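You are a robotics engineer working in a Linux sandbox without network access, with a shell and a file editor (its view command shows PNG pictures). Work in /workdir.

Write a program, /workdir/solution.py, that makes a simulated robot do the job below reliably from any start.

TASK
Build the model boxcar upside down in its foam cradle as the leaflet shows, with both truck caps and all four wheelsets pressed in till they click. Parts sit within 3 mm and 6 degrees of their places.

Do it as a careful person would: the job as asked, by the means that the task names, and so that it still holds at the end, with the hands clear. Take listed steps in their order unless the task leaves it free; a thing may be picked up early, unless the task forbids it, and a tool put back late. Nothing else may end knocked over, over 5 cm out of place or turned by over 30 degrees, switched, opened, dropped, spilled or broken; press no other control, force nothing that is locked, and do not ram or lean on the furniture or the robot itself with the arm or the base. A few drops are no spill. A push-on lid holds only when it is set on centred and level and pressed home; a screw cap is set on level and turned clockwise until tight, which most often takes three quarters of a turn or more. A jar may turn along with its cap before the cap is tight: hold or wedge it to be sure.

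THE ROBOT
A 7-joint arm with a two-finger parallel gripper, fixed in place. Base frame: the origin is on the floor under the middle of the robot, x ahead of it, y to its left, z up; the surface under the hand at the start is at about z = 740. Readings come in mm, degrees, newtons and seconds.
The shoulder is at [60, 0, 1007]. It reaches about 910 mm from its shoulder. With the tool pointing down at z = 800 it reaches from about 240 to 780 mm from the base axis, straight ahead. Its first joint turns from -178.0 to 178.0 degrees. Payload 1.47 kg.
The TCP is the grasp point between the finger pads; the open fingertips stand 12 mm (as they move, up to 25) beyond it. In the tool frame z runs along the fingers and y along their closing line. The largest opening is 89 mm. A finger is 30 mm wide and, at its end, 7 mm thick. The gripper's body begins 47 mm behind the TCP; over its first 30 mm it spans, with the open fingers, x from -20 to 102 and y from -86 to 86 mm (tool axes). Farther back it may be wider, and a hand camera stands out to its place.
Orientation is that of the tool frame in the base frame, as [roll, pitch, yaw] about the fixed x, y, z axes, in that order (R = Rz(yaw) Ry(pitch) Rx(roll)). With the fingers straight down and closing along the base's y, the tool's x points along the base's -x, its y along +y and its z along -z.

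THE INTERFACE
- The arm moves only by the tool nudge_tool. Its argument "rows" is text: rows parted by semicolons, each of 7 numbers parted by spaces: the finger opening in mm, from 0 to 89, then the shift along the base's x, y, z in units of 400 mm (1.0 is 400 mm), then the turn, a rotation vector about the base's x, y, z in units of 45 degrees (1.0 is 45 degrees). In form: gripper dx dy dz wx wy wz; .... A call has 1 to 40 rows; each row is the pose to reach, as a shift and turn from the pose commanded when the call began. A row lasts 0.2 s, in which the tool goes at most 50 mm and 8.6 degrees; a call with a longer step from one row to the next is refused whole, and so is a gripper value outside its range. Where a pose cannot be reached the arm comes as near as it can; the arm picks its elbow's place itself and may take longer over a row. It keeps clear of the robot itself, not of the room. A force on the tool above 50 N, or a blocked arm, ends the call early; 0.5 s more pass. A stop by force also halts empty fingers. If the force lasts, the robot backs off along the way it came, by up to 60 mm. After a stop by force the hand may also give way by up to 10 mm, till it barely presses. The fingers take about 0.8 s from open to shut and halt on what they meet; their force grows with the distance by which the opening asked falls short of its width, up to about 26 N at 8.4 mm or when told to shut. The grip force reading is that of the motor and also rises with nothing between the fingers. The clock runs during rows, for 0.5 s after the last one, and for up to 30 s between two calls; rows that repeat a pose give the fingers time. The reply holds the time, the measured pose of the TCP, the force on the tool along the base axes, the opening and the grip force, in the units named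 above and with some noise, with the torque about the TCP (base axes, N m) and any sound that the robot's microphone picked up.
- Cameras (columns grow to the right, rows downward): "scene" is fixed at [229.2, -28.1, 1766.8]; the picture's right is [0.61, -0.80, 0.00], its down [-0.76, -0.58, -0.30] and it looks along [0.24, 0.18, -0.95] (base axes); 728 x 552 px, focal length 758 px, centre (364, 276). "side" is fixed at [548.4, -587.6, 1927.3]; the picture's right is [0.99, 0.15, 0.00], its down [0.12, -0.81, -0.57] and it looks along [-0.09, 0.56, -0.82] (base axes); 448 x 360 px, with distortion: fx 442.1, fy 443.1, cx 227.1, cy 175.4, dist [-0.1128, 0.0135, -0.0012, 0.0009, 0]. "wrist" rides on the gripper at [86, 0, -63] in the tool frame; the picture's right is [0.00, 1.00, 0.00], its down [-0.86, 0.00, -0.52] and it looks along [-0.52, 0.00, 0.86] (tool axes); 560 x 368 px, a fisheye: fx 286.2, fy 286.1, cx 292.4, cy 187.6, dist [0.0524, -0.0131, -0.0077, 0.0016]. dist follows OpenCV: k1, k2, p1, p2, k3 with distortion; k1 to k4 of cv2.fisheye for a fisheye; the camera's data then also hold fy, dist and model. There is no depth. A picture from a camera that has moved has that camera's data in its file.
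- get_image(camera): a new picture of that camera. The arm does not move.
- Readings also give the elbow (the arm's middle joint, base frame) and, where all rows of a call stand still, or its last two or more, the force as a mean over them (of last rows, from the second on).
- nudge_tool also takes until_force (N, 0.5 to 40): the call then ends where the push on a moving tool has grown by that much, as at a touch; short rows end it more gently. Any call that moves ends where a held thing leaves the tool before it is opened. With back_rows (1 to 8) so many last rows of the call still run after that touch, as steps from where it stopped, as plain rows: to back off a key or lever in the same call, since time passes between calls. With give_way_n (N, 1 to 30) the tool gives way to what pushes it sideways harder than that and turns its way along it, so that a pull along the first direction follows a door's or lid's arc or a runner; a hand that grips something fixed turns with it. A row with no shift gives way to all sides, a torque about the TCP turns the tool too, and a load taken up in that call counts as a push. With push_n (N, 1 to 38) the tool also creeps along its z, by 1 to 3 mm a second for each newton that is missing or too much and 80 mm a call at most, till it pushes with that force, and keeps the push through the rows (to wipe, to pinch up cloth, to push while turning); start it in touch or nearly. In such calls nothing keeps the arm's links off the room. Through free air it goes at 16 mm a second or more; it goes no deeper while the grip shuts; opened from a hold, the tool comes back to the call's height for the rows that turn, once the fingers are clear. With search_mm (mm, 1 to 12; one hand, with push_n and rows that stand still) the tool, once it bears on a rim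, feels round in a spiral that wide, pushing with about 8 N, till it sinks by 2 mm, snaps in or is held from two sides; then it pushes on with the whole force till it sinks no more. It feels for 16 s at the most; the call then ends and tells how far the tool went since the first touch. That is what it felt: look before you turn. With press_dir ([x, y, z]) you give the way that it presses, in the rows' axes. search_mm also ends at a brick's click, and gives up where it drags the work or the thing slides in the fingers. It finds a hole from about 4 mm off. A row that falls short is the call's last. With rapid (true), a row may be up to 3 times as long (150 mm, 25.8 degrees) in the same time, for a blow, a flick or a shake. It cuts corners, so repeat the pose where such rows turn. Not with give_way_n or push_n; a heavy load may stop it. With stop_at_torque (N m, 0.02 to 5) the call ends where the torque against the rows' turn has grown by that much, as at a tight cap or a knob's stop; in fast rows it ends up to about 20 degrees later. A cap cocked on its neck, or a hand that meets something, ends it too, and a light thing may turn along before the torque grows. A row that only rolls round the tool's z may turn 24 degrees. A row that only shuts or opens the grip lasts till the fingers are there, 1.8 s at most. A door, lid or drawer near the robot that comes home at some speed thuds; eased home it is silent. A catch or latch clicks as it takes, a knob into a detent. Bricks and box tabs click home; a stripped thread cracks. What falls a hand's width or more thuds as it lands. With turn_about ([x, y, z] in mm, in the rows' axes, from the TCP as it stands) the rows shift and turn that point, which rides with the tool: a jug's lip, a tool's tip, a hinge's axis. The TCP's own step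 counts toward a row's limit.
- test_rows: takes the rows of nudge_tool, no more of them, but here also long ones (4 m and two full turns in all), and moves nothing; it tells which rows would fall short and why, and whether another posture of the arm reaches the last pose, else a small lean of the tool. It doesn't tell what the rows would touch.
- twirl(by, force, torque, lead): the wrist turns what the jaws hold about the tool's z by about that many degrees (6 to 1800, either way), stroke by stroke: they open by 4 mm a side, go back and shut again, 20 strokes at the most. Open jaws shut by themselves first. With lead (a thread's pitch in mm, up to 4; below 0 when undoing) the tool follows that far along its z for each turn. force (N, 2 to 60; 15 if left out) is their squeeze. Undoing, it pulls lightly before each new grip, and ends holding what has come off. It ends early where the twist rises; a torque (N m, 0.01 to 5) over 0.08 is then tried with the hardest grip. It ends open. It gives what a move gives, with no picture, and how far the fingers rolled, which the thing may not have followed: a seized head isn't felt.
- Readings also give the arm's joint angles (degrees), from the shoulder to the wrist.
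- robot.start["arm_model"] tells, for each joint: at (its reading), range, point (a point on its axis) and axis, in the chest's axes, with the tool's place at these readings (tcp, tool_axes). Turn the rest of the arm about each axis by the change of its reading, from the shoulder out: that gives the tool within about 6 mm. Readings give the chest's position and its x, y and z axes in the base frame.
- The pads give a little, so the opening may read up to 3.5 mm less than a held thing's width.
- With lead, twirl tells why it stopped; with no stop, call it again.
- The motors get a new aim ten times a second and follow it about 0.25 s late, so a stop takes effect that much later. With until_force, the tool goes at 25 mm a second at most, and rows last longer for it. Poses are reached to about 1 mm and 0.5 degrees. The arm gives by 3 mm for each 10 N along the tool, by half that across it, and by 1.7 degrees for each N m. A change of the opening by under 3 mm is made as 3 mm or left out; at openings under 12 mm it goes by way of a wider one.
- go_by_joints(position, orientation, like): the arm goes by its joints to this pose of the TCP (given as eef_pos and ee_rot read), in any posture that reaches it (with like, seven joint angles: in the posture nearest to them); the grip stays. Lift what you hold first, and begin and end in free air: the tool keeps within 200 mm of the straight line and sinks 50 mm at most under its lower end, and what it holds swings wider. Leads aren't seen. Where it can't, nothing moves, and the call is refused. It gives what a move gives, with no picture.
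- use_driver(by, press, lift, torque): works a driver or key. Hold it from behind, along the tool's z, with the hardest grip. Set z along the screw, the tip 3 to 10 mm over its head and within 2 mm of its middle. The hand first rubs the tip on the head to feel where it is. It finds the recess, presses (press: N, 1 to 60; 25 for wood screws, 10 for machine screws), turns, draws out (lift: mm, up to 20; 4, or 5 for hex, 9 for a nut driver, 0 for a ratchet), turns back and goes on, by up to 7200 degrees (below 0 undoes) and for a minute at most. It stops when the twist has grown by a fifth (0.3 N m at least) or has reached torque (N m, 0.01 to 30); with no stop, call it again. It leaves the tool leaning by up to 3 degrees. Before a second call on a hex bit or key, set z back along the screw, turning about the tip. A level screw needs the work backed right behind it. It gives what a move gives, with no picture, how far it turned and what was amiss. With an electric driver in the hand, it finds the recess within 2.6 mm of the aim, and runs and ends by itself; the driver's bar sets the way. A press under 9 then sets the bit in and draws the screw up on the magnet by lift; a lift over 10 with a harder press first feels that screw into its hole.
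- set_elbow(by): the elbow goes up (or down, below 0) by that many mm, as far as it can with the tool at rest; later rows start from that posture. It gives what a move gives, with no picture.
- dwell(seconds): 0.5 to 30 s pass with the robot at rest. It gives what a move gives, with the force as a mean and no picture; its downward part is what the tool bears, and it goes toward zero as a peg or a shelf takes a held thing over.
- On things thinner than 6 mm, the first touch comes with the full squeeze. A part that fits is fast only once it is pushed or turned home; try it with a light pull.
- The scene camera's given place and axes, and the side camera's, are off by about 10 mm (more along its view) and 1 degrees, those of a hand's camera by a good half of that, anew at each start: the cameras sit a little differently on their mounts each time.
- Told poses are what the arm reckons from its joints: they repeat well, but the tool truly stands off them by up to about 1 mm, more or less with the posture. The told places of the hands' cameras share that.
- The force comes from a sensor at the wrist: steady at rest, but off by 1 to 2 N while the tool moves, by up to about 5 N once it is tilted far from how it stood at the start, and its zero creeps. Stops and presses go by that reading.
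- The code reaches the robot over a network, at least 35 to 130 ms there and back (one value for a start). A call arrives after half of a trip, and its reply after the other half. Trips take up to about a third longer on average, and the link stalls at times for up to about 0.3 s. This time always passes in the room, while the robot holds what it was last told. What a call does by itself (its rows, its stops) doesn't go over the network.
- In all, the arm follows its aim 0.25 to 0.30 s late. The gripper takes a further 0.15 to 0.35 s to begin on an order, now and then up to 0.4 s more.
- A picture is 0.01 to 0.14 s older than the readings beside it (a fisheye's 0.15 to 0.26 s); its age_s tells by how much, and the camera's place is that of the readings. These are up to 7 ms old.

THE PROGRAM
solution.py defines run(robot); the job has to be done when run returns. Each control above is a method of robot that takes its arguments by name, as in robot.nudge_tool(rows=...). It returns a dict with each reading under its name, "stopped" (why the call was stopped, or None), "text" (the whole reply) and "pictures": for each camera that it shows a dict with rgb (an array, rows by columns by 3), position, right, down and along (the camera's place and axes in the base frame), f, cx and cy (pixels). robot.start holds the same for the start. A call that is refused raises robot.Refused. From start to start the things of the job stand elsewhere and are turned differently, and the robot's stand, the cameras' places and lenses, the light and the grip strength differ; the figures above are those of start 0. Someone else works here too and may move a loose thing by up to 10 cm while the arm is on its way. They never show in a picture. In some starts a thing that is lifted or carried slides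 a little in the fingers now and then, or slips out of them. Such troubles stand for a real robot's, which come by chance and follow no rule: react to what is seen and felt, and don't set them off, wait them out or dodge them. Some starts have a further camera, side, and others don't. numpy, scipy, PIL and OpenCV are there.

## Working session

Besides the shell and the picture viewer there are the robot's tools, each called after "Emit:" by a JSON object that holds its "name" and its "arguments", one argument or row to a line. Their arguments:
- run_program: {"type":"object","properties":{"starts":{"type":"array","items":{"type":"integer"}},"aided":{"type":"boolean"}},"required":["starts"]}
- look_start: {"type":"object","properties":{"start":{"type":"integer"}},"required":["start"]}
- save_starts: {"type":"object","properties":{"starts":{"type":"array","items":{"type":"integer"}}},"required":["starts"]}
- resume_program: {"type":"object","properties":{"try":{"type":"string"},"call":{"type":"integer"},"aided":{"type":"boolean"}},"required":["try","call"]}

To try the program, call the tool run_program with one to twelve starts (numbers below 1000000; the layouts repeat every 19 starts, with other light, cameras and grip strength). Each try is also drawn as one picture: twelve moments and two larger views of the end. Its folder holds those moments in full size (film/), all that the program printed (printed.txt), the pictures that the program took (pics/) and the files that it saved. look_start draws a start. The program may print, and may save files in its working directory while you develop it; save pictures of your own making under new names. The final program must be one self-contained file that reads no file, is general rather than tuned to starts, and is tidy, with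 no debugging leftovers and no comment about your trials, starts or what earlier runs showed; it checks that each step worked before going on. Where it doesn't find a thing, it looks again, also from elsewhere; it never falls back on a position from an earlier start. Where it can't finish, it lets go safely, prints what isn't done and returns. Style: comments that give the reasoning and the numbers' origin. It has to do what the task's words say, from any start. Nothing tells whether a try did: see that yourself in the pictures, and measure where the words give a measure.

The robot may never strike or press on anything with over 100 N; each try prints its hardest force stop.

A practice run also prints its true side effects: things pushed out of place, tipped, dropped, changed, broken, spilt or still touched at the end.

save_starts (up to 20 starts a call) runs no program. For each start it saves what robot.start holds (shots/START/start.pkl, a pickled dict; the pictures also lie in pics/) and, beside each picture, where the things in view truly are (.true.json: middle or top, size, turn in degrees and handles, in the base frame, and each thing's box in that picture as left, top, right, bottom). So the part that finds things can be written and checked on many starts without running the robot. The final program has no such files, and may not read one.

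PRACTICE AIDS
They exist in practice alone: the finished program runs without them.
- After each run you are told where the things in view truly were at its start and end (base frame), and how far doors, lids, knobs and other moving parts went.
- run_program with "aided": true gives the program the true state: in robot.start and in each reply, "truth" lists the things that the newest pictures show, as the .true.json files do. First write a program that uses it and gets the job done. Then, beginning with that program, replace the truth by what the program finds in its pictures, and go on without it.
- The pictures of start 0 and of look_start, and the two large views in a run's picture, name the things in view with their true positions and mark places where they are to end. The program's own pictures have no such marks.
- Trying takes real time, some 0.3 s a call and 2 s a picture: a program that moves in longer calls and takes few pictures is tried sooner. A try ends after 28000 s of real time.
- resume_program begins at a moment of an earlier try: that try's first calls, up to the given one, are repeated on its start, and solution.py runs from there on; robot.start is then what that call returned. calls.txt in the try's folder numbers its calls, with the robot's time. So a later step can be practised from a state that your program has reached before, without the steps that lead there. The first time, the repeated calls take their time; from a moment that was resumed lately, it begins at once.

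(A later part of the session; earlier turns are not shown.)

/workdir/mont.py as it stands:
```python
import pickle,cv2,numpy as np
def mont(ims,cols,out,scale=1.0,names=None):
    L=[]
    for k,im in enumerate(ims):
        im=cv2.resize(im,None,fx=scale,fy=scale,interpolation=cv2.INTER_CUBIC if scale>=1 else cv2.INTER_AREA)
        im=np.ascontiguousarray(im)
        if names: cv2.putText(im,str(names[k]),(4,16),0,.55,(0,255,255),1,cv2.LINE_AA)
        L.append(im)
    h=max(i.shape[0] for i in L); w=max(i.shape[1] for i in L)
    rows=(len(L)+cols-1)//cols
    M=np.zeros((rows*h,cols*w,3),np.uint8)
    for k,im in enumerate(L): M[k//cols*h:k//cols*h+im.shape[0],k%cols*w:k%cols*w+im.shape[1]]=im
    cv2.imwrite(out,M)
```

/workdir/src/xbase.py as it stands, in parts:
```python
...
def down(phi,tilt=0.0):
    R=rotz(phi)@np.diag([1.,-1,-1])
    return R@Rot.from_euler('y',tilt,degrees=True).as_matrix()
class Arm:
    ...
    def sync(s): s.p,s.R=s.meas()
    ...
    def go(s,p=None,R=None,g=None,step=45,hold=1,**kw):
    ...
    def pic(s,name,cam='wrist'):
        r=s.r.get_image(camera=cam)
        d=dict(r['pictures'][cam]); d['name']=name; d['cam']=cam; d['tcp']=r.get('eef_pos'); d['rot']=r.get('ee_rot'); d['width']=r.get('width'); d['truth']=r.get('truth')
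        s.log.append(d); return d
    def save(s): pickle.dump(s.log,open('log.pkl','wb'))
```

View /workdir/v/a.png

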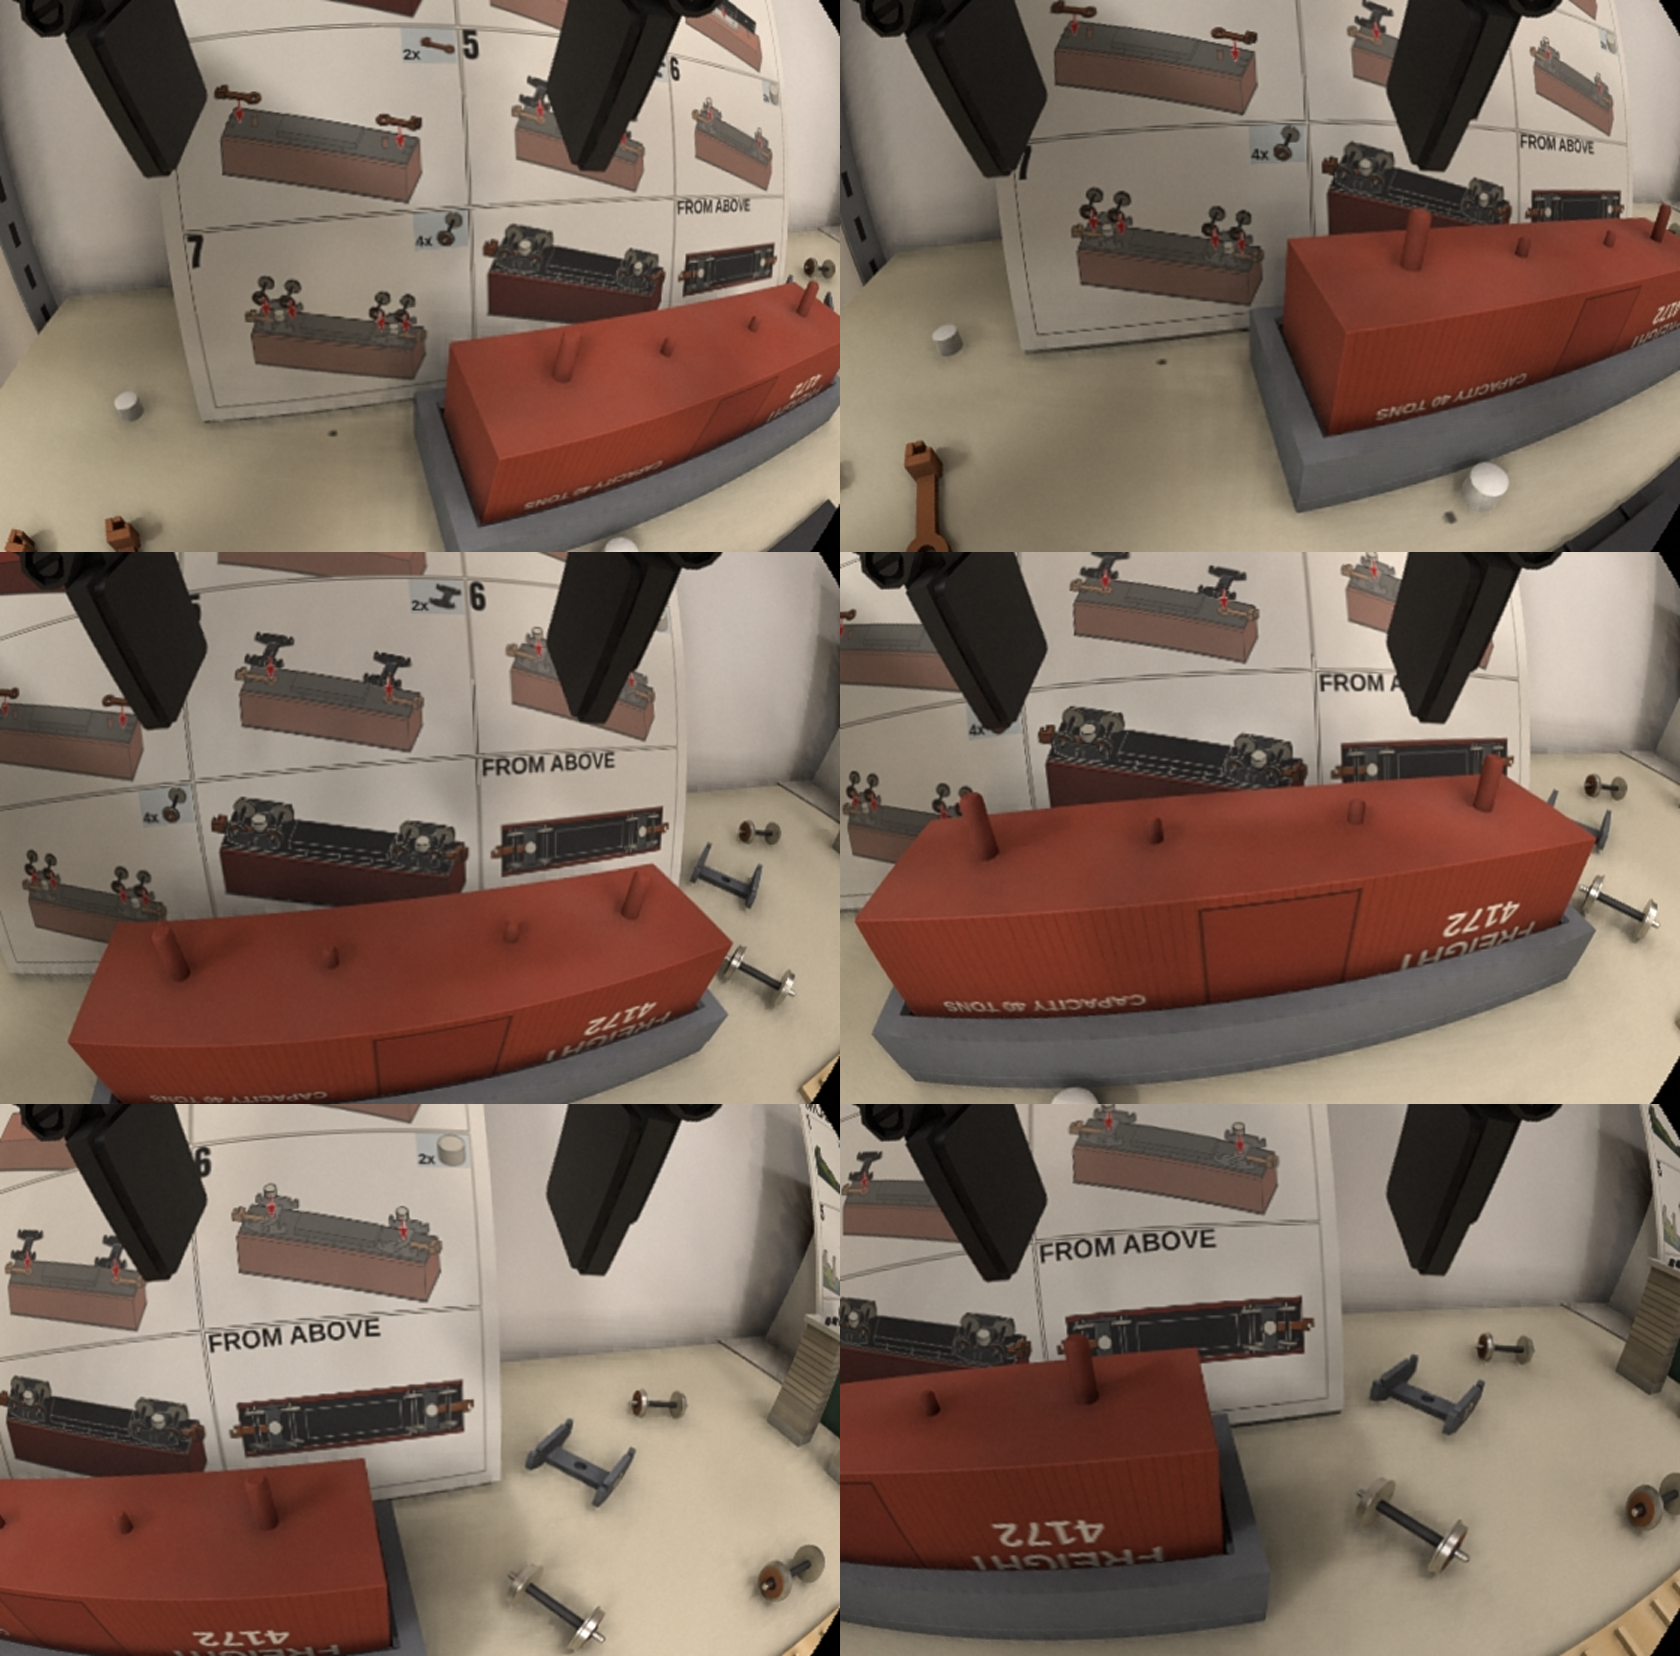

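View /workdir/v/b.png

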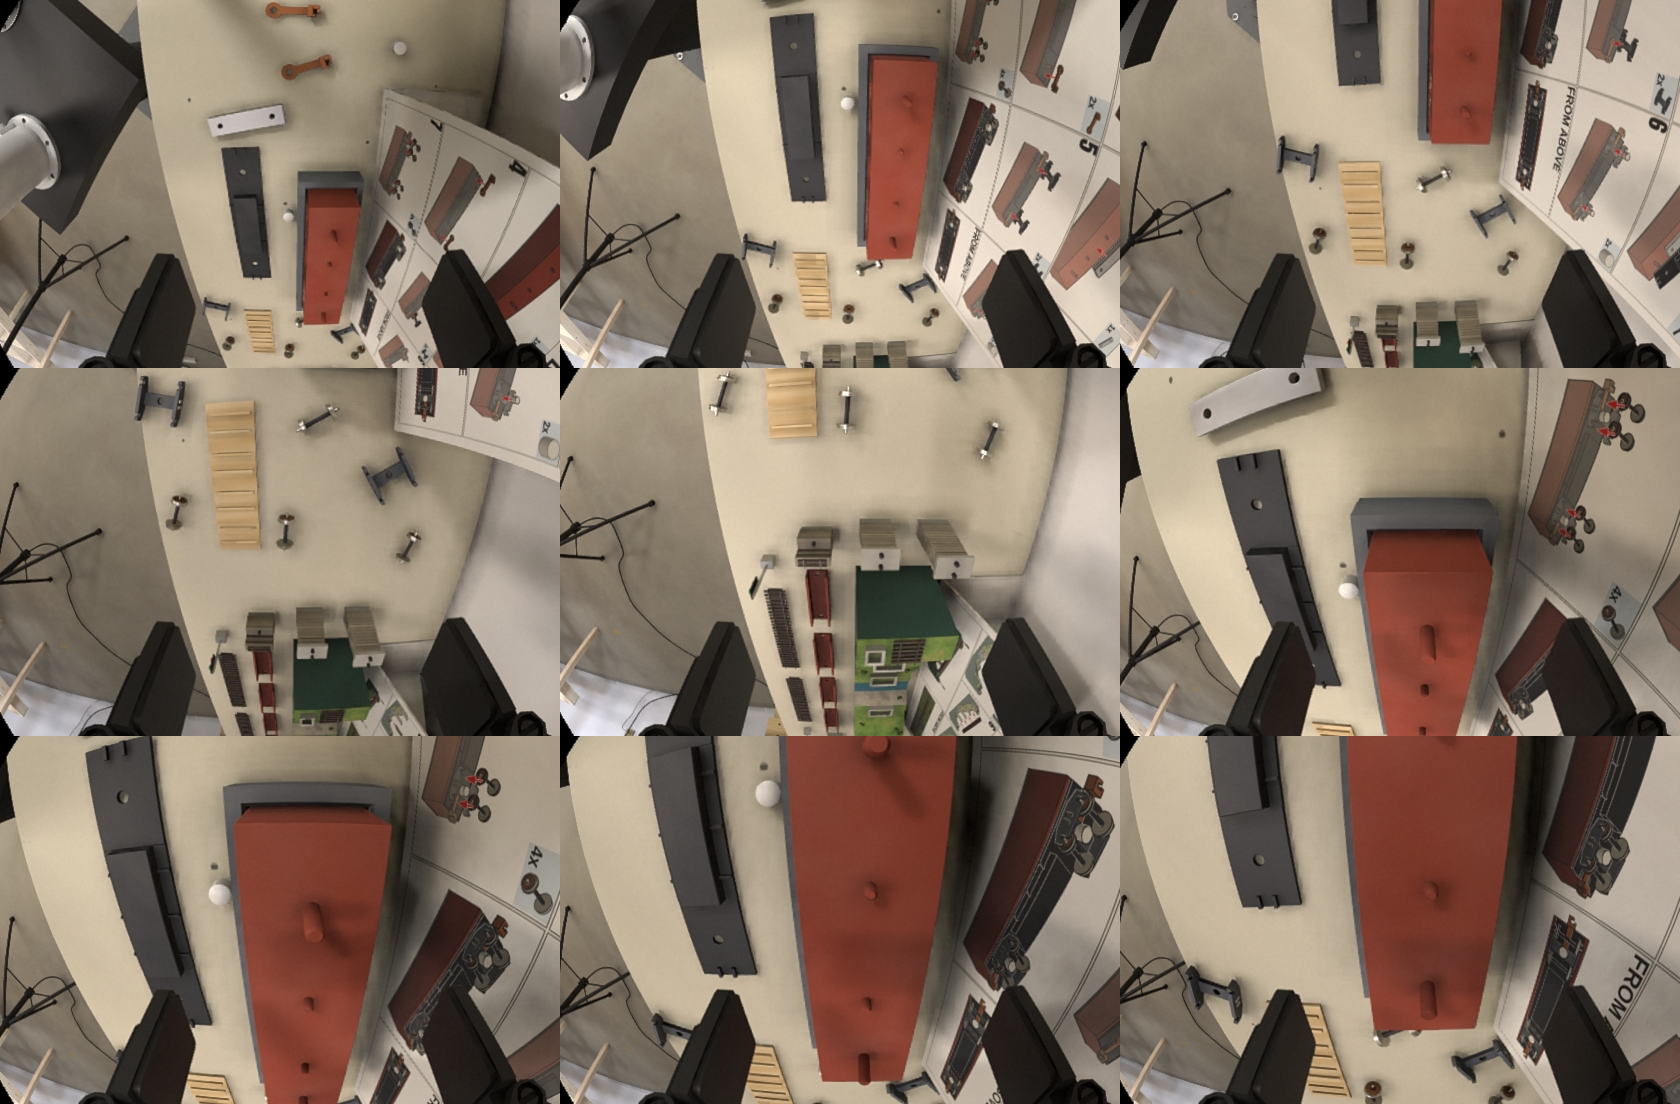

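```bash
cd /workdir; python3 -c "
from mont import *
L=pickle.load(open('runs/003_start0/log.pkl','rb'))
a=L[16:]
a=[d for d in a if d['name'] not in('uf20','cap-90')]
mont([d['rgb'][40:300,140:460,::-1] for d in a],3,'v/a.png',1.8,[d['name'] for d in a])
"

```

```text
(no output)
```

View /workdir/v/a.png

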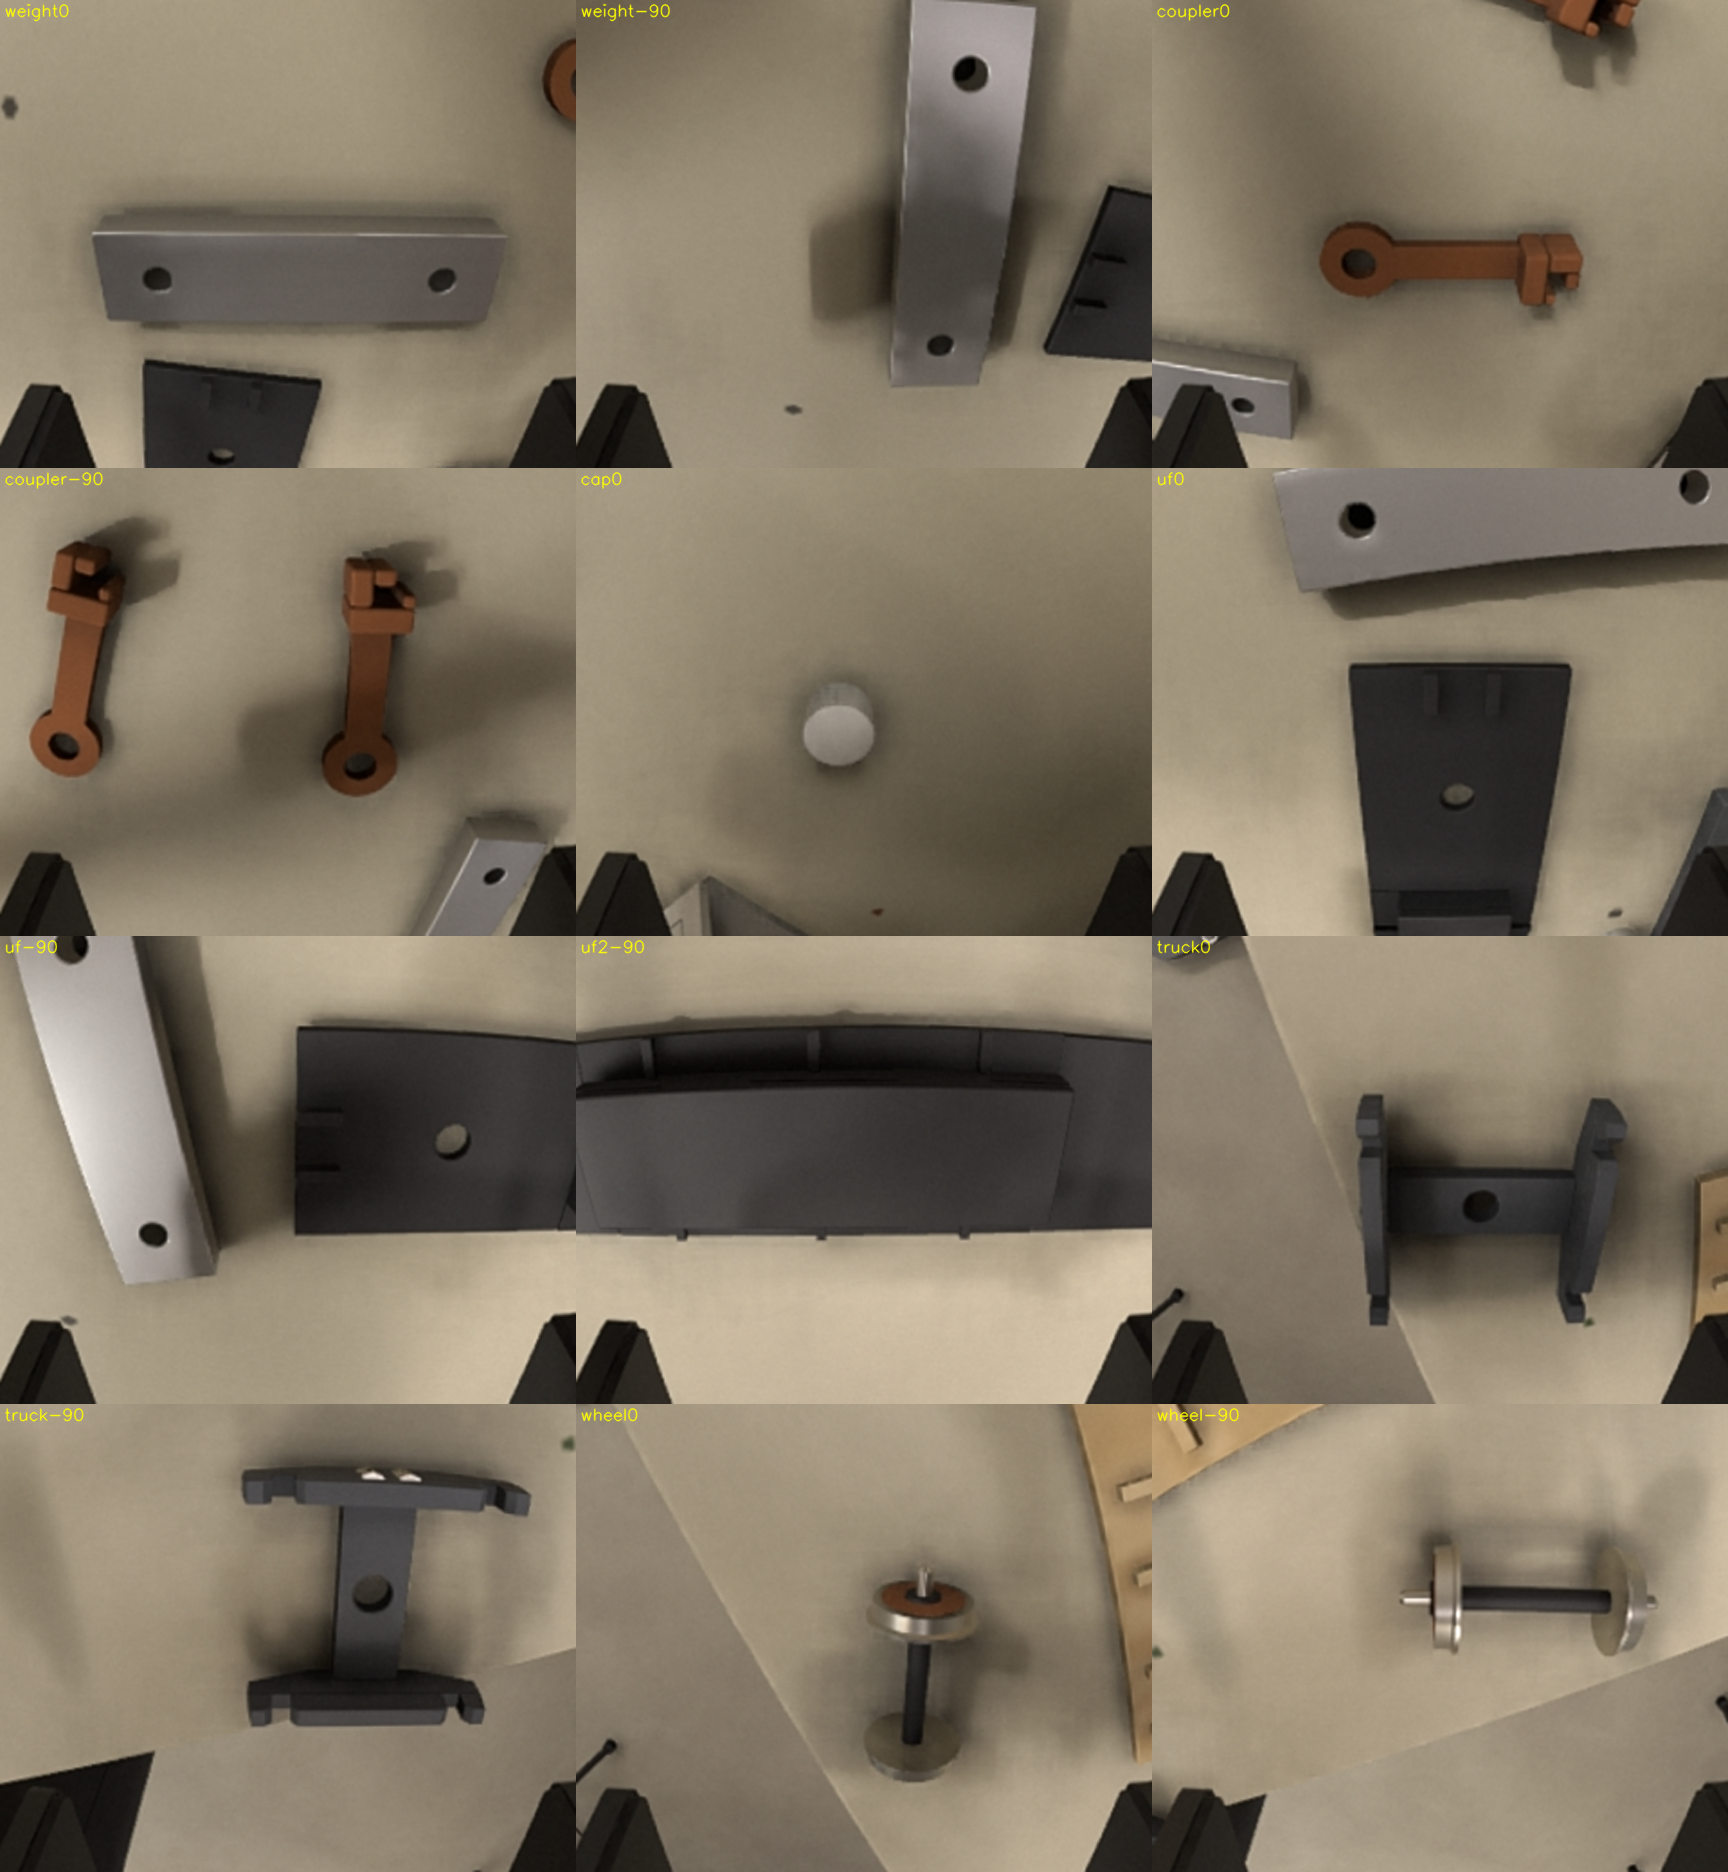

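```bash
cd /workdir; sed -i 's/        if s.last\[.stopped.\]: s.sync(); print(s.last\[.text.\])/        if s.last["stopped"] or np.linalg.norm(m-p)>3: s.sync(); print(s.last["stopped"])/' src/xbase.py; cat > src/x2.py <<'E'
def run(robot):
    a=Arm(robot)
    u=np.array([1,-1,0])/2**.5; v=np.array([1,1,0])/2**.5; c=np.array([495,198,0.]); Z=np.array([0,0,1.])
    def B(x,y,z): return c+x*u+y*v+z*Z
    CAM=np.array([86,0,-63.])
    def view(p,R,ang,dist):
        # put p at angle ang (deg from tool z toward -x) and distance dist from the camera
        d=np.array([-np.sin(np.radians(ang)),0,np.cos(np.radians(ang))])*dist+CAM
        return np.array(p,float)-R@d
    try:
        a.go(B(-150,-60,1000),down(135))
        # calibration views of the body
        for k,(x,y,z,phi,t) in enumerate([(40,0,930,135,0),(-40,0,880,135,0),(60,0,870,135,0),(140,0,880,135,0),(40,-20,900,135,20),(0,-40,930,190,0),(0,-30,880,190,0),(0,-80,940,100,0),(0,-90,960,45,0),(0,-40,930,0,0),(-40,0,930,-45,0),(40,0,880,-45,0),(-60,0,870,-45,0),(-140,0,880,-45,0),(-40,-20,900,-45,20),(0,-40,900,-100,0),(0,-20,880,-135,-20)]):
            a.go(B(x,y,z),down(phi,t)); a.pic('cal%d'%k)
        a.go(B(0,-40,900),down(-45))
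        a.go(B(250,-30,900),down(-45)); 
        a.go(B(330,-20,790),down(-45))
        # fingers
        for g in (89,70,55,45,35,25,15,0):
            a.go(B(300,-20,775),down(-45),g=g,hold=5); a.pic('fing%d'%g)
            r=a.go(a.p-np.array([0,0,30.]),step=2,hold=0,until_force=3)
            print('TOUCH',g,r['text'])
            r=robot.dwell(seconds=0.6); print('  dwell',r['eef_pos'],r['contact_force'],r['width'])
            a.last=r; a.sync()
        a.go(B(300,-20,900),g=89,hold=4)
        for d in (1,1,.5,.5,.3,.3,.3,-.3,-.3,-.5,-1,-1):
            a.go(a.p+u*d)
        r=robot.dwell(seconds=2); print('  dwell',r['eef_pos'],r['ee_rot'],r['contact_force'],r['width'])
        r=robot.dwell(seconds=2); print('  dwell',r['eef_pos'],r['ee_rot'],r['contact_force'],r['width'])
        # truck and wheelset from the side
        for name,p,yaw in (('truck',(472,-42,748),119),('wheel',(566,-132,750),112)):
            for d,t,ang,dist in ((0,0,25,85),(-45,0,25,85),(-90,0,25,85),(-135,0,25,85),(-180,0,25,85),(-180,-25,35,80),(-225,-25,35,80),(-270,-25,35,80),(-270,0,25,85)):
                R=down(yaw+d,t); q=view(p,R,ang,dist)
                if q[2]<775: q[2]=775
                a.go([a.p[0],a.p[1],860]); a.go([q[0],q[1],860],R); a.go(q,R); a.pic('%s%d_%d'%(name,d,t))
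            a.go([a.p[0],a.p[1],900]); a.go(R=down(-30)); a.go(R=down(100))
    finally:
        a.save()
E
cat src/xbase.py src/x2.py > solution.py
```

```text
(no output)
```

Emit:
{"name": "run_program", "arguments": {
  "starts": [0]
}}

```text
start 0: the program ran to its end; ended at 196 s after 163 calls; force stops 0; side effects: none; picture: runs/004_start0/film.png
truly, at the start (base frame, mm): steel weight middle [290.0, 265.0, 744.0], turned 55.0 degrees; underframe middle [389.0, 155.0, 746.0], turned -44.0 degrees; knuckle coupler middle [296.0, 353.0, 745.0], turned 63.0 degrees; truck frame middle [711.0, 74.0, 748.0], turned -12.0 degrees; knuckle coupler middle [243.0, 385.0, 745.0], turned 44.0 degrees; truck frame middle [472.0, -42.0, 748.0], turned -61.0 degrees; truck cap middle [416.0, 206.0, 745.0], turned 50.0 degrees; wheelset middle [803.0, 37.0, 750.0], turned 28.0 degrees; wheelset middle [610.0, 55.0, 750.0], turned -15.0 degrees; truck cap middle [347.0, 441.0, 745.0], turned -160.0 degrees; wheelset middle [677.0, -58.0, 750.0], turned 41.0 degrees; wheelset middle [566.0, -132.0, 750.0], turned -158.0 degrees; boxcar leaflet middle [569.0, 304.0, 885.0], turned -44.0 degrees; boxcar body middle [495.0, 198.0, 785.0], turned -45.0 degrees
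truly, at the end (base frame, mm): steel weight middle [290.0, 265.0, 744.0], turned 55.0 degrees; underframe middle [389.0, 155.0, 746.0], turned -44.0 degrees; knuckle coupler middle [296.0, 353.0, 745.0], turned 63.0 degrees; truck frame middle [711.0, 74.0, 748.0], turned -12.0 degrees; knuckle coupler middle [243.0, 385.0, 745.0], turned 44.0 degrees; truck frame middle [472.0, -42.0, 748.0], turned -61.0 degrees; truck cap middle [416.0, 206.0, 745.0], turned 50.0 degrees; wheelset middle [803.0, 37.0, 750.0], turned 28.0 degrees; wheelset middle [610.0, 55.0, 750.0], turned -15.0 degrees; truck cap middle [347.0, 441.0, 745.0], turned -160.0 degrees; wheelset middle [695.0, -43.0, 750.0], turned -137.0 degrees; wheelset middle [566.0, -132.0, 750.0], turned -158.0 degrees; wheelset holder middle [594.0, -56.0, 743.0], turned -45.0 degrees; stone abutment middle [753.0, -187.0, 770.0], turned -45.0 degrees; medium stone pier middle [796.0, -131.0, 782.0], turned -45.0 degrees; track signal middle [732.0, -258.0, 781.0], turned -135.0 degrees
[-16.6, 12.5, 7.0, 120.4, -2.2, 47.2, 59.6] None []
go [547.2 -85.6 775. ] err [-0.74  0.17 -0.3 ] [-0.09 -0.04  0.2 ] F [-0.1, 0.1, -0.3] w 88.8 0.0 J [-18.0, 22.3, 8.1, 123.2, -5.6, 34.8, 61.9] None []
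go [547.2 -85.6 860. ] err [-0.24  0.37 -0.2 ] [-0.15 -0.17  0.2 ] F [-0.2, 0.0, -0.3] w 88.8 0.0 J [-18.4, 12.4, 8.9, 120.5, -2.7, 47.1, 59.9] None []
go [552.8 -99.3 860. ] err [0.42 0.28 0.  ] [ 0.16 -0.13  0.02] F [-0.8, -0.1, 0.1] w 88.8 0.0 J [-28.1, 25.7, 10.2, 101.1, 15.4, 70.7, 42.3] None []
go [552.8 -99.3 775. ] err [-0.48  0.48 -0.6 ] [ 0.13 -0.05  0.06] F [-0.5, -0.1, -0.1] w 88.8 0.1 J [-27.1, 33.9, 9.4, 103.8, 15.7, 60.3, 39.5] None []
go [552.8 -99.3 860. ] err [0.42 0.18 0.1 ] [ 0.07 -0.17  0.02] F [-0.2, 0.3, -0.2] w 88.8 0.1 J [-27.3, 25.6, 9.2, 101.2, 15.8, 70.7, 42.0] None []
go [579.8 -99.5 860. ] err [-0.39 -0.18 -0.3 ] [-0.11  0.25 -0.12] F [-0.4, 0.3, -0.1] w 88.8 0.0 J [-24.3, 18.4, 5.4, 114.5, 30.8, 50.0, 73.3] None []
go [579.8 -99.5 775. ] err [-0.59  0.02  0.5 ] [-0.11  0.25 -0.02] F [-0.2, 0.2, 0.1] w 88.8 0.0 J [-26.7, 28.1, 9.1, 115.8, 33.3, 39.5, 67.8] None []
go [579.8 -99.5 860. ] err [0.11 0.22 0.1 ] [-0.11  0.25 -0.02] F [-0.6, 0.4, -0.3] w 88.8 0.1 J [-25.9, 18.4, 7.3, 114.5, 30.0, 49.7, 73.9] None []
go [ 598.7 -118.8  860. ] err [-0.72 -0.22 -0.5 ] [-0.05 -0.13 -0.04] F [-0.1, 0.2, -0.1] w 88.8 0.1 J [-17.3, 13.8, 2.7, 125.4, 35.7, 24.5, 112.6] None []
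go [ 598.7 -118.8  775. ] err [-0.22 -0.32 -0.3 ] [-0.05 -0.13  0.06] F [-0.2, -0.1, -0.4] w 88.8 0.2 J [-21.0, 25.7, 8.8, 124.2, 47.8, 14.2, 99.2] None []
go [ 598.7 -118.8  860. ] err [-0.42  0.08  0.1 ] [-0.13 -0.16  0.02] F [-0.5, 0.3, -0.2] w 88.8 0.0 J [-15.6, 13.8, 1.1, 125.3, 36.3, 24.6, 112.2] None []
go [ 612.4 -113.2  860. ] err [ 0.67 -0.16  0.1 ] [0.09 0.04 0.  ] F [0.1, -0.1, -0.1] w 88.8 0.1 J [-5.7, 24.6, -6.7, 102.7, 3.6, 53.0, 144.1] None []
go [ 612.4 -113.2  775. ] err [-0.63  0.44 -0.1 ] [0.09 0.04 0.  ] F [0.1, -0.3, -0.2] w 88.8 0.1 J [-5.7, 32.7, -6.5, 105.7, 5.4, 42.0, 142.9] None []
go [ 612.4 -113.2  900. ] err [-0.23  0.04  0.  ] [ 0.13 -0.06  0.  ] F [-0.2, 0.3, -0.3] w 88.8 0.0 J [-4.2, 21.5, -8.6, 100.3, 3.8, 58.4, 143.9] None []
go [ 612.4 -113.2  900. ] err [-0.13 -0.36  0.  ] [-0.27 -0.07 -0.2 ] F [0.0, 0.0, -0.4] w 88.8 0.0 J [-21.0, 21.6, 10.9, 100.4, -5.1, 58.3, 22.1] None []
go [ 612.4 -113.2  900. ] err [-0.23  0.14 -0.1 ] [-0.06 -0.21 -0.1 ] F [0.1, 0.1, -0.1] w 88.8 0.0 J [-38.2, 24.1, 31.0, 100.3, -14.3, 59.2, -102.0] None []
```

```bash
cd /workdir; sed -n 17,200p runs/004_start0/printed.txt | grep -v -E "^(chest|joint|elbow|wrist_t|ee_rot|time_s|gripper_f)" | sed 's/ J \[[^]]*\]//' | cut -c1-200 | head -100
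```

```text
go [466.7 169.7 900. ] err [ 0.28 -0.52  0.1 ] [ 0.12  0.08 -0.2 ] F [-0.2, 0.1, 0.2] w 88.8 0.1 None []
go [480.9 183.9 880. ] err [-0.36 -0.16 -0.1 ] [0.2  0.06 0.07] F [0.0, -0.2, -0.1] w 88.8 0.0 None []
go [466.7 169.7 900. ] err [-0.02  0.18 -0.8 ] [-0.28  0.   -0.1 ] F [-0.2, -0.1, 0.1] w 88.8 0.1 None []
go [650.6   0.  900. ] err [ 0.44 -0.31 -0.3 ] [-0.21  0.07 -0.2 ] F [0.0, -0.1, 0.0] w 88.8 0.0 None []
go [714.2 -49.5 790. ] err [-0.3  -0.31 -0.2 ] [-0.21 -0.07 -0.2 ] F [-0.1, 0.1, 0.0] w 88.8 0.0 None []
go [693.  -28.3 775. ] err [ 0.31  0.07 -0.5 ] [-0.21  0.07 -0.2 ] F [0.0, 0.0, -0.5] w 88.8 0.0 None []
go [693.  -28.3 745. ] err [ 0.41 -0.33  7.3 ] [-0.14  0.   -0.2 ] F [-0.5, -0.1, 0.5] w 88.8 0.2 stopped in row 14: the force on the tool changed by as much as was asked; the commanded pose now lies 
stopped in row 14: the force on the tool changed by as much as was asked; the commanded pose now lies on the row's line, as far along as the tool got
TOUCH 89 time_s: 44.9
eef_pos: [693.4, -28.6, 752.3]
contact_force: [-0.5, -0.1, 0.5]
width: 88.8
stopped in row 14: the force on the tool changed by as much as was asked; the commanded pose now lies on the row's line, as far along as the tool got
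  dwell [693.4, -28.6, 752.3] [-0.2, -0.1, 0.4] 88.8
go [693.  -28.3 775. ] err [-0.49 -0.53  1.3 ] [-0.    0.14  0.2 ] F [-0.6, -0.9, 2.9] w 70.4 1.3 None []
go [693.  -28.3 745. ] err [-0.99 -0.53 31.2 ] [0.07 0.21 0.2 ] F [-0.5, -0.6, 1.2] w 70.0 0.6 stopped in row 3: the force on the tool changed by as much as was asked; the commanded pose now lies on t
stopped in row 3: the force on the tool changed by as much as was asked; the commanded pose now lies on the row's line, as far along as the tool got
TOUCH 70 time_s: 49.0
eef_pos: [692.0, -28.8, 776.2]
contact_force: [-0.5, -0.6, 1.2]
width: 70.0
stopped in row 3: the force on the tool changed by as much as was asked; the commanded pose now lies on the row's line, as far along as the tool got
  dwell [692.6, -28.4, 776.2] [-0.9, -0.6, 2.3] 70.4
go [693.  -28.3 775. ] err [0.81 0.17 3.2 ] [ 0.14 -0.14  0.3 ] F [0.0, -0.1, 4.8] w 56.8 0.9 None []
None
go [693.8 -28.1 748.2] err [ 0.4  2.  15.5] [ 0.21 -0.07 -0.  ] F [0.2, 0.6, 3.0] w 58.0 0.4 stopped in row 10: the force on the tool changed by as much as was asked; the commanded pose now lies on th
stopped in row 10: the force on the tool changed by as much as was asked; the commanded pose now lies on the row's line, as far along as the tool got
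TOUCH 55 time_s: 54.5
eef_pos: [694.2, -26.1, 763.7]
contact_force: [0.2, 0.6, 3.0]
width: 58.0
stopped in row 10: the force on the tool changed by as much as was asked; the commanded pose now lies on the row's line, as far along as the tool got
  dwell [694.0, -27.2, 763.8] [0.4, 0.5, 3.1] 58.0
go [693.  -28.3 775. ] err [-1.09 -0.53  0.9 ] [ 0.    0.14 -0.2 ] F [-0.7, 0.1, 3.1] w 46.8 0.4 None []
go [693.  -28.3 745. ] err [ 0.51  0.07 20.9 ] [ 0.07 -0.21 -0.1 ] F [0.4, 1.0, 2.9] w 47.6 0.1 stopped in row 9: the force on the tool changed by as much as was asked; the commanded pose now lies on 
stopped in row 9: the force on the tool changed by as much as was asked; the commanded pose now lies on the row's line, as far along as the tool got
TOUCH 45 time_s: 59.8
eef_pos: [693.5, -28.2, 765.9]
contact_force: [0.4, 1.0, 2.9]
width: 47.6
stopped in row 9: the force on the tool changed by as much as was asked; the commanded pose now lies on the row's line, as far along as the tool got
  dwell [692.7, -28.8, 766.2] [0.1, 0.5, 3.2] 47.6
go [693.  -28.3 775. ] err [-0.09 -0.03 -0.3 ] [-0.21 -0.07 -0.  ] F [-0.1, 0.7, 3.0] w 36.4 0.1 None []
go [693.  -28.3 745. ] err [ 0.41  0.07 23.5 ] [ 0.14 -0.14 -0.1 ] F [0.0, 0.6, 3.3] w 37.2 0.0 stopped in row 7: the force on the tool changed by as much as was asked; the commanded pose now lies on 
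stopped in row 7: the force on the tool changed by as much as was asked; the commanded pose now lies on the row's line, as far along as the tool got
TOUCH 35 time_s: 64.6
eef_pos: [693.4, -28.2, 768.5]
contact_force: [0.0, 0.6, 3.3]
width: 37.2
stopped in row 7: the force on the tool changed by as much as was asked; the commanded pose now lies on the row's line, as far along as the tool got
  dwell [693.1, -28.3, 769.2] [0.0, 0.5, 3.2] 37.2
go [693.  -28.3 775. ] err [-0.39  0.27 -0.9 ] [-0.07  0.21  0.  ] F [0.3, 0.5, 3.1] w 27.2 0.0 None []
go [693.  -28.3 745. ] err [ 0.21  0.07 27.  ] [-0.21  0.21 -0.1 ] F [0.5, 0.2, 2.5] w 27.2 0.0 stopped in row 5: the force on the tool changed by as much as was asked; the commanded pose now lies on 
stopped in row 5: the force on the tool changed by as much as was asked; the commanded pose now lies on the row's line, as far along as the tool got
TOUCH 25 time_s: 69.2
eef_pos: [693.2, -28.2, 772.0]
contact_force: [0.5, 0.2, 2.5]
width: 27.2
stopped in row 5: the force on the tool changed by as much as was asked; the commanded pose now lies on the row's line, as far along as the tool got
  dwell [693.3, -28.1, 772.2] [0.3, 0.2, 2.5] 27.2
go [693.  -28.3 775. ] err [-0.29 -0.03  0.1 ] [-0.07  0.07  0.  ] F [1.1, 0.7, 2.8] w 17.2 0.5 None []
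go [693.  -28.3 745. ] err [ 0.31  0.67 30.6 ] [ 0.07 -0.21  0.1 ] F [0.6, 0.6, 2.5] w 16.4 0.0 stopped in row 3: the force on the tool changed by as much as was asked; the commanded pose now lies on 
stopped in row 3: the force on the tool changed by as much as was asked; the commanded pose now lies on the row's line, as far along as the tool got
TOUCH 15 time_s: 73.4
eef_pos: [693.3, -27.6, 775.6]
contact_force: [0.6, 0.6, 2.5]
width: 16.4
stopped in row 3: the force on the tool changed by as much as was asked; the commanded pose now lies on the row's line, as far along as the tool got
  dwell [692.3, -28.3, 776.2] [0.7, 0.4, 2.6] 16.4
go [693.  -28.3 775. ] err [2.81 3.17 5.5 ] [ 0.57 -0.28 -0.  ] F [2.1, 4.2, 8.5] w 0.0 21.3 None []
None
go [695.8 -25.1 750.5] err [ 0.1  0.1 30. ] [0. 0. 0.] F [0.3, 0.2, 0.8] w 0.0 21.3 stopped in row 2: the force on the tool changed by as much as was asked; the commanded pose now lies on the row's li
stopped in row 2: the force on the tool changed by as much as was asked; the commanded pose now lies on the row's line, as far along as the tool got
TOUCH 0 time_s: 77.4
eef_pos: [695.9, -25.0, 780.5]
contact_force: [0.3, 0.2, 0.8]
width: 0.0
stopped in row 2: the force on the tool changed by as much as was asked; the commanded pose now lies on the row's line, as far along as the tool got
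  dwell [696.0, -25.0, 780.5] [-0.1, 0.1, 0.2] 0.0
go [693.  -28.3 900. ] err [ 0.41  0.07 -0.3 ] [0.07 0.07 0.  ] F [-0.1, -0.2, 0.0] w 88.8 0.0 None []
go [693.7 -29.  900. ] err [-0.1  -0.02 -0.1 ] [0.07 0.07 0.  ] F [-0.4, 0.0, -0.1] w 88.8 0.0 None []
go [694.4 -29.7 900. ] err [-0.   -0.11 -0.3 ] [0.07 0.07 0.  ] F [-0.5, -0.1, 0.0] w 88.8 0.1 None []
go [694.8 -30.  900. ] err [-0.36  0.34 -0.2 ] [0.07 0.07 0.  ] F [-0.4, -0.2, 0.2] w 88.8 0.1 None []
go [695.1 -30.4 900. ] err [-0.11 -0.   -0.3 ] [0.07 0.07 0.  ] F [-0.5, 0.0, -0.1] w 88.8 0.0 None []
go [695.3 -30.6 900. ] err [-0.32  0.21 -0.2 ] [0.07 0.07 0.  ] F [-0.7, -0.1, -0.1] w 88.8 0.0 None []
go [695.5 -30.8 900. ] err [ 0.16 -0.48 -0.2 ] [0.07 0.07 0.  ] F [-0.3, 0.0, -0.2] w 88.8 0.1 None []
go [695.7 -31.  900. ] err [-0.15 -0.17 -0.2 ] [0.07 0.07 0.  ] F [-0.2, 0.0, -0.1] w 88.8 0.1 None []
go [695.5 -30.8 900. ] err [ 0.06 -0.38 -0.2 ] [0.07 0.07 0.  ] F [0.0, 0.0, -0.2] w 88.8 0.0 None []
go [695.3 -30.6 900. ] err [-0.22  0.21 -0.2 ] [0.07 0.07 0.  ] F [0.0, 0.2, -0.3] w 88.8 0.2 None []
go [695.  -30.3 900. ] err [ 0.13 -0.15 -0.1 ] [0.07 0.07 0.  ] F [0.0, -0.2, -0.2] w 88.8 0.2 None []
go [694.3 -29.5 900. ] err [-0.06 -0.05 -0.1 ] [0.07 0.07 0.  ] F [0.2, -0.2, -0.4] w 88.8 0.0 None []
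go [693.6 -28.8 900. ] err [ 0.24 -0.06 -0.3 ] [0.07 0.07 0.  ] F [-0.3, -0.3, -0.3] w 88.8 0.1 None []
  dwell [693.8, -28.9, 899.7] [-179.4, 0.3, -45.0] [-0.2, -0.3, -0.2] 88.8
  dwell [693.8, -28.9, 899.7] [-179.4, 0.3, -45.0] [-0.4, -0.3, -0.2] 88.8
go [693.6 -28.8 860. ] err [-0.16 -0.06 -0.6 ] [0.07 0.07 0.  ] F [-0.1, -0.5, -0.3] w 88.8 0.1 None []
go [496.3 -85.8 860. ] err [0.42 0.2  0.1 ] [ 0.05 -0.09 -0.2 ] F [0.3, 0.1, -0.5] w 88.8 0.1 None []
go [496.3 -85.8 775. ] err [-0.58 -0.2   0.  ] [-0.   0.  -0.3] F [-0.2, -0.1, -0.3] w 88.8 0.1 None []
go [496.3 -85.8 860. ] err [ 0.02 -0.   -0.3 ] [ 0.01 -0.22 -0.3 ] F [-0.5, -0.1, -0.1] w 88.8 0.0 None []
go [458.2 -90.1 860. ] err [-0.2  -0.36 -0.6 ] [-0.03 -0.1   0.1 ] F [0.0, -0.3, -0.1] w 88.8 0.0 None []
go [458.2 -90.1 775. ] err [-0.3   0.14  0.1 ] [-0.1   0.03  0.2 ] F [-0.6, 0.1, 0.4] w 88.8 0.0 None []
```

```bash
cd /workdir; python3 -c "
from mont import *
L=pickle.load(open('runs/004_start0/log.pkl','rb'))
a=[d for d in L if d['name'].startswith('fing')]
mont([np.clip(255*(d['rgb'][130:,90:490,::-1]/255.)**.55,0,255).astype('uint8') for d in a],4,'v/a.png',1.1,[d['name'] for d in a])
a=[d for d in L if d['name'].startswith('truck') or d['name'].startswith('wheel')]
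mont([np.clip(255*(d['rgb'][70:270,180:410,::-1]/255.)**.7,0,255).astype('uint8') for d in a],5,'v/b.png',1.7,[d['name'] for d in a])
"

```

```text
(no output)
```

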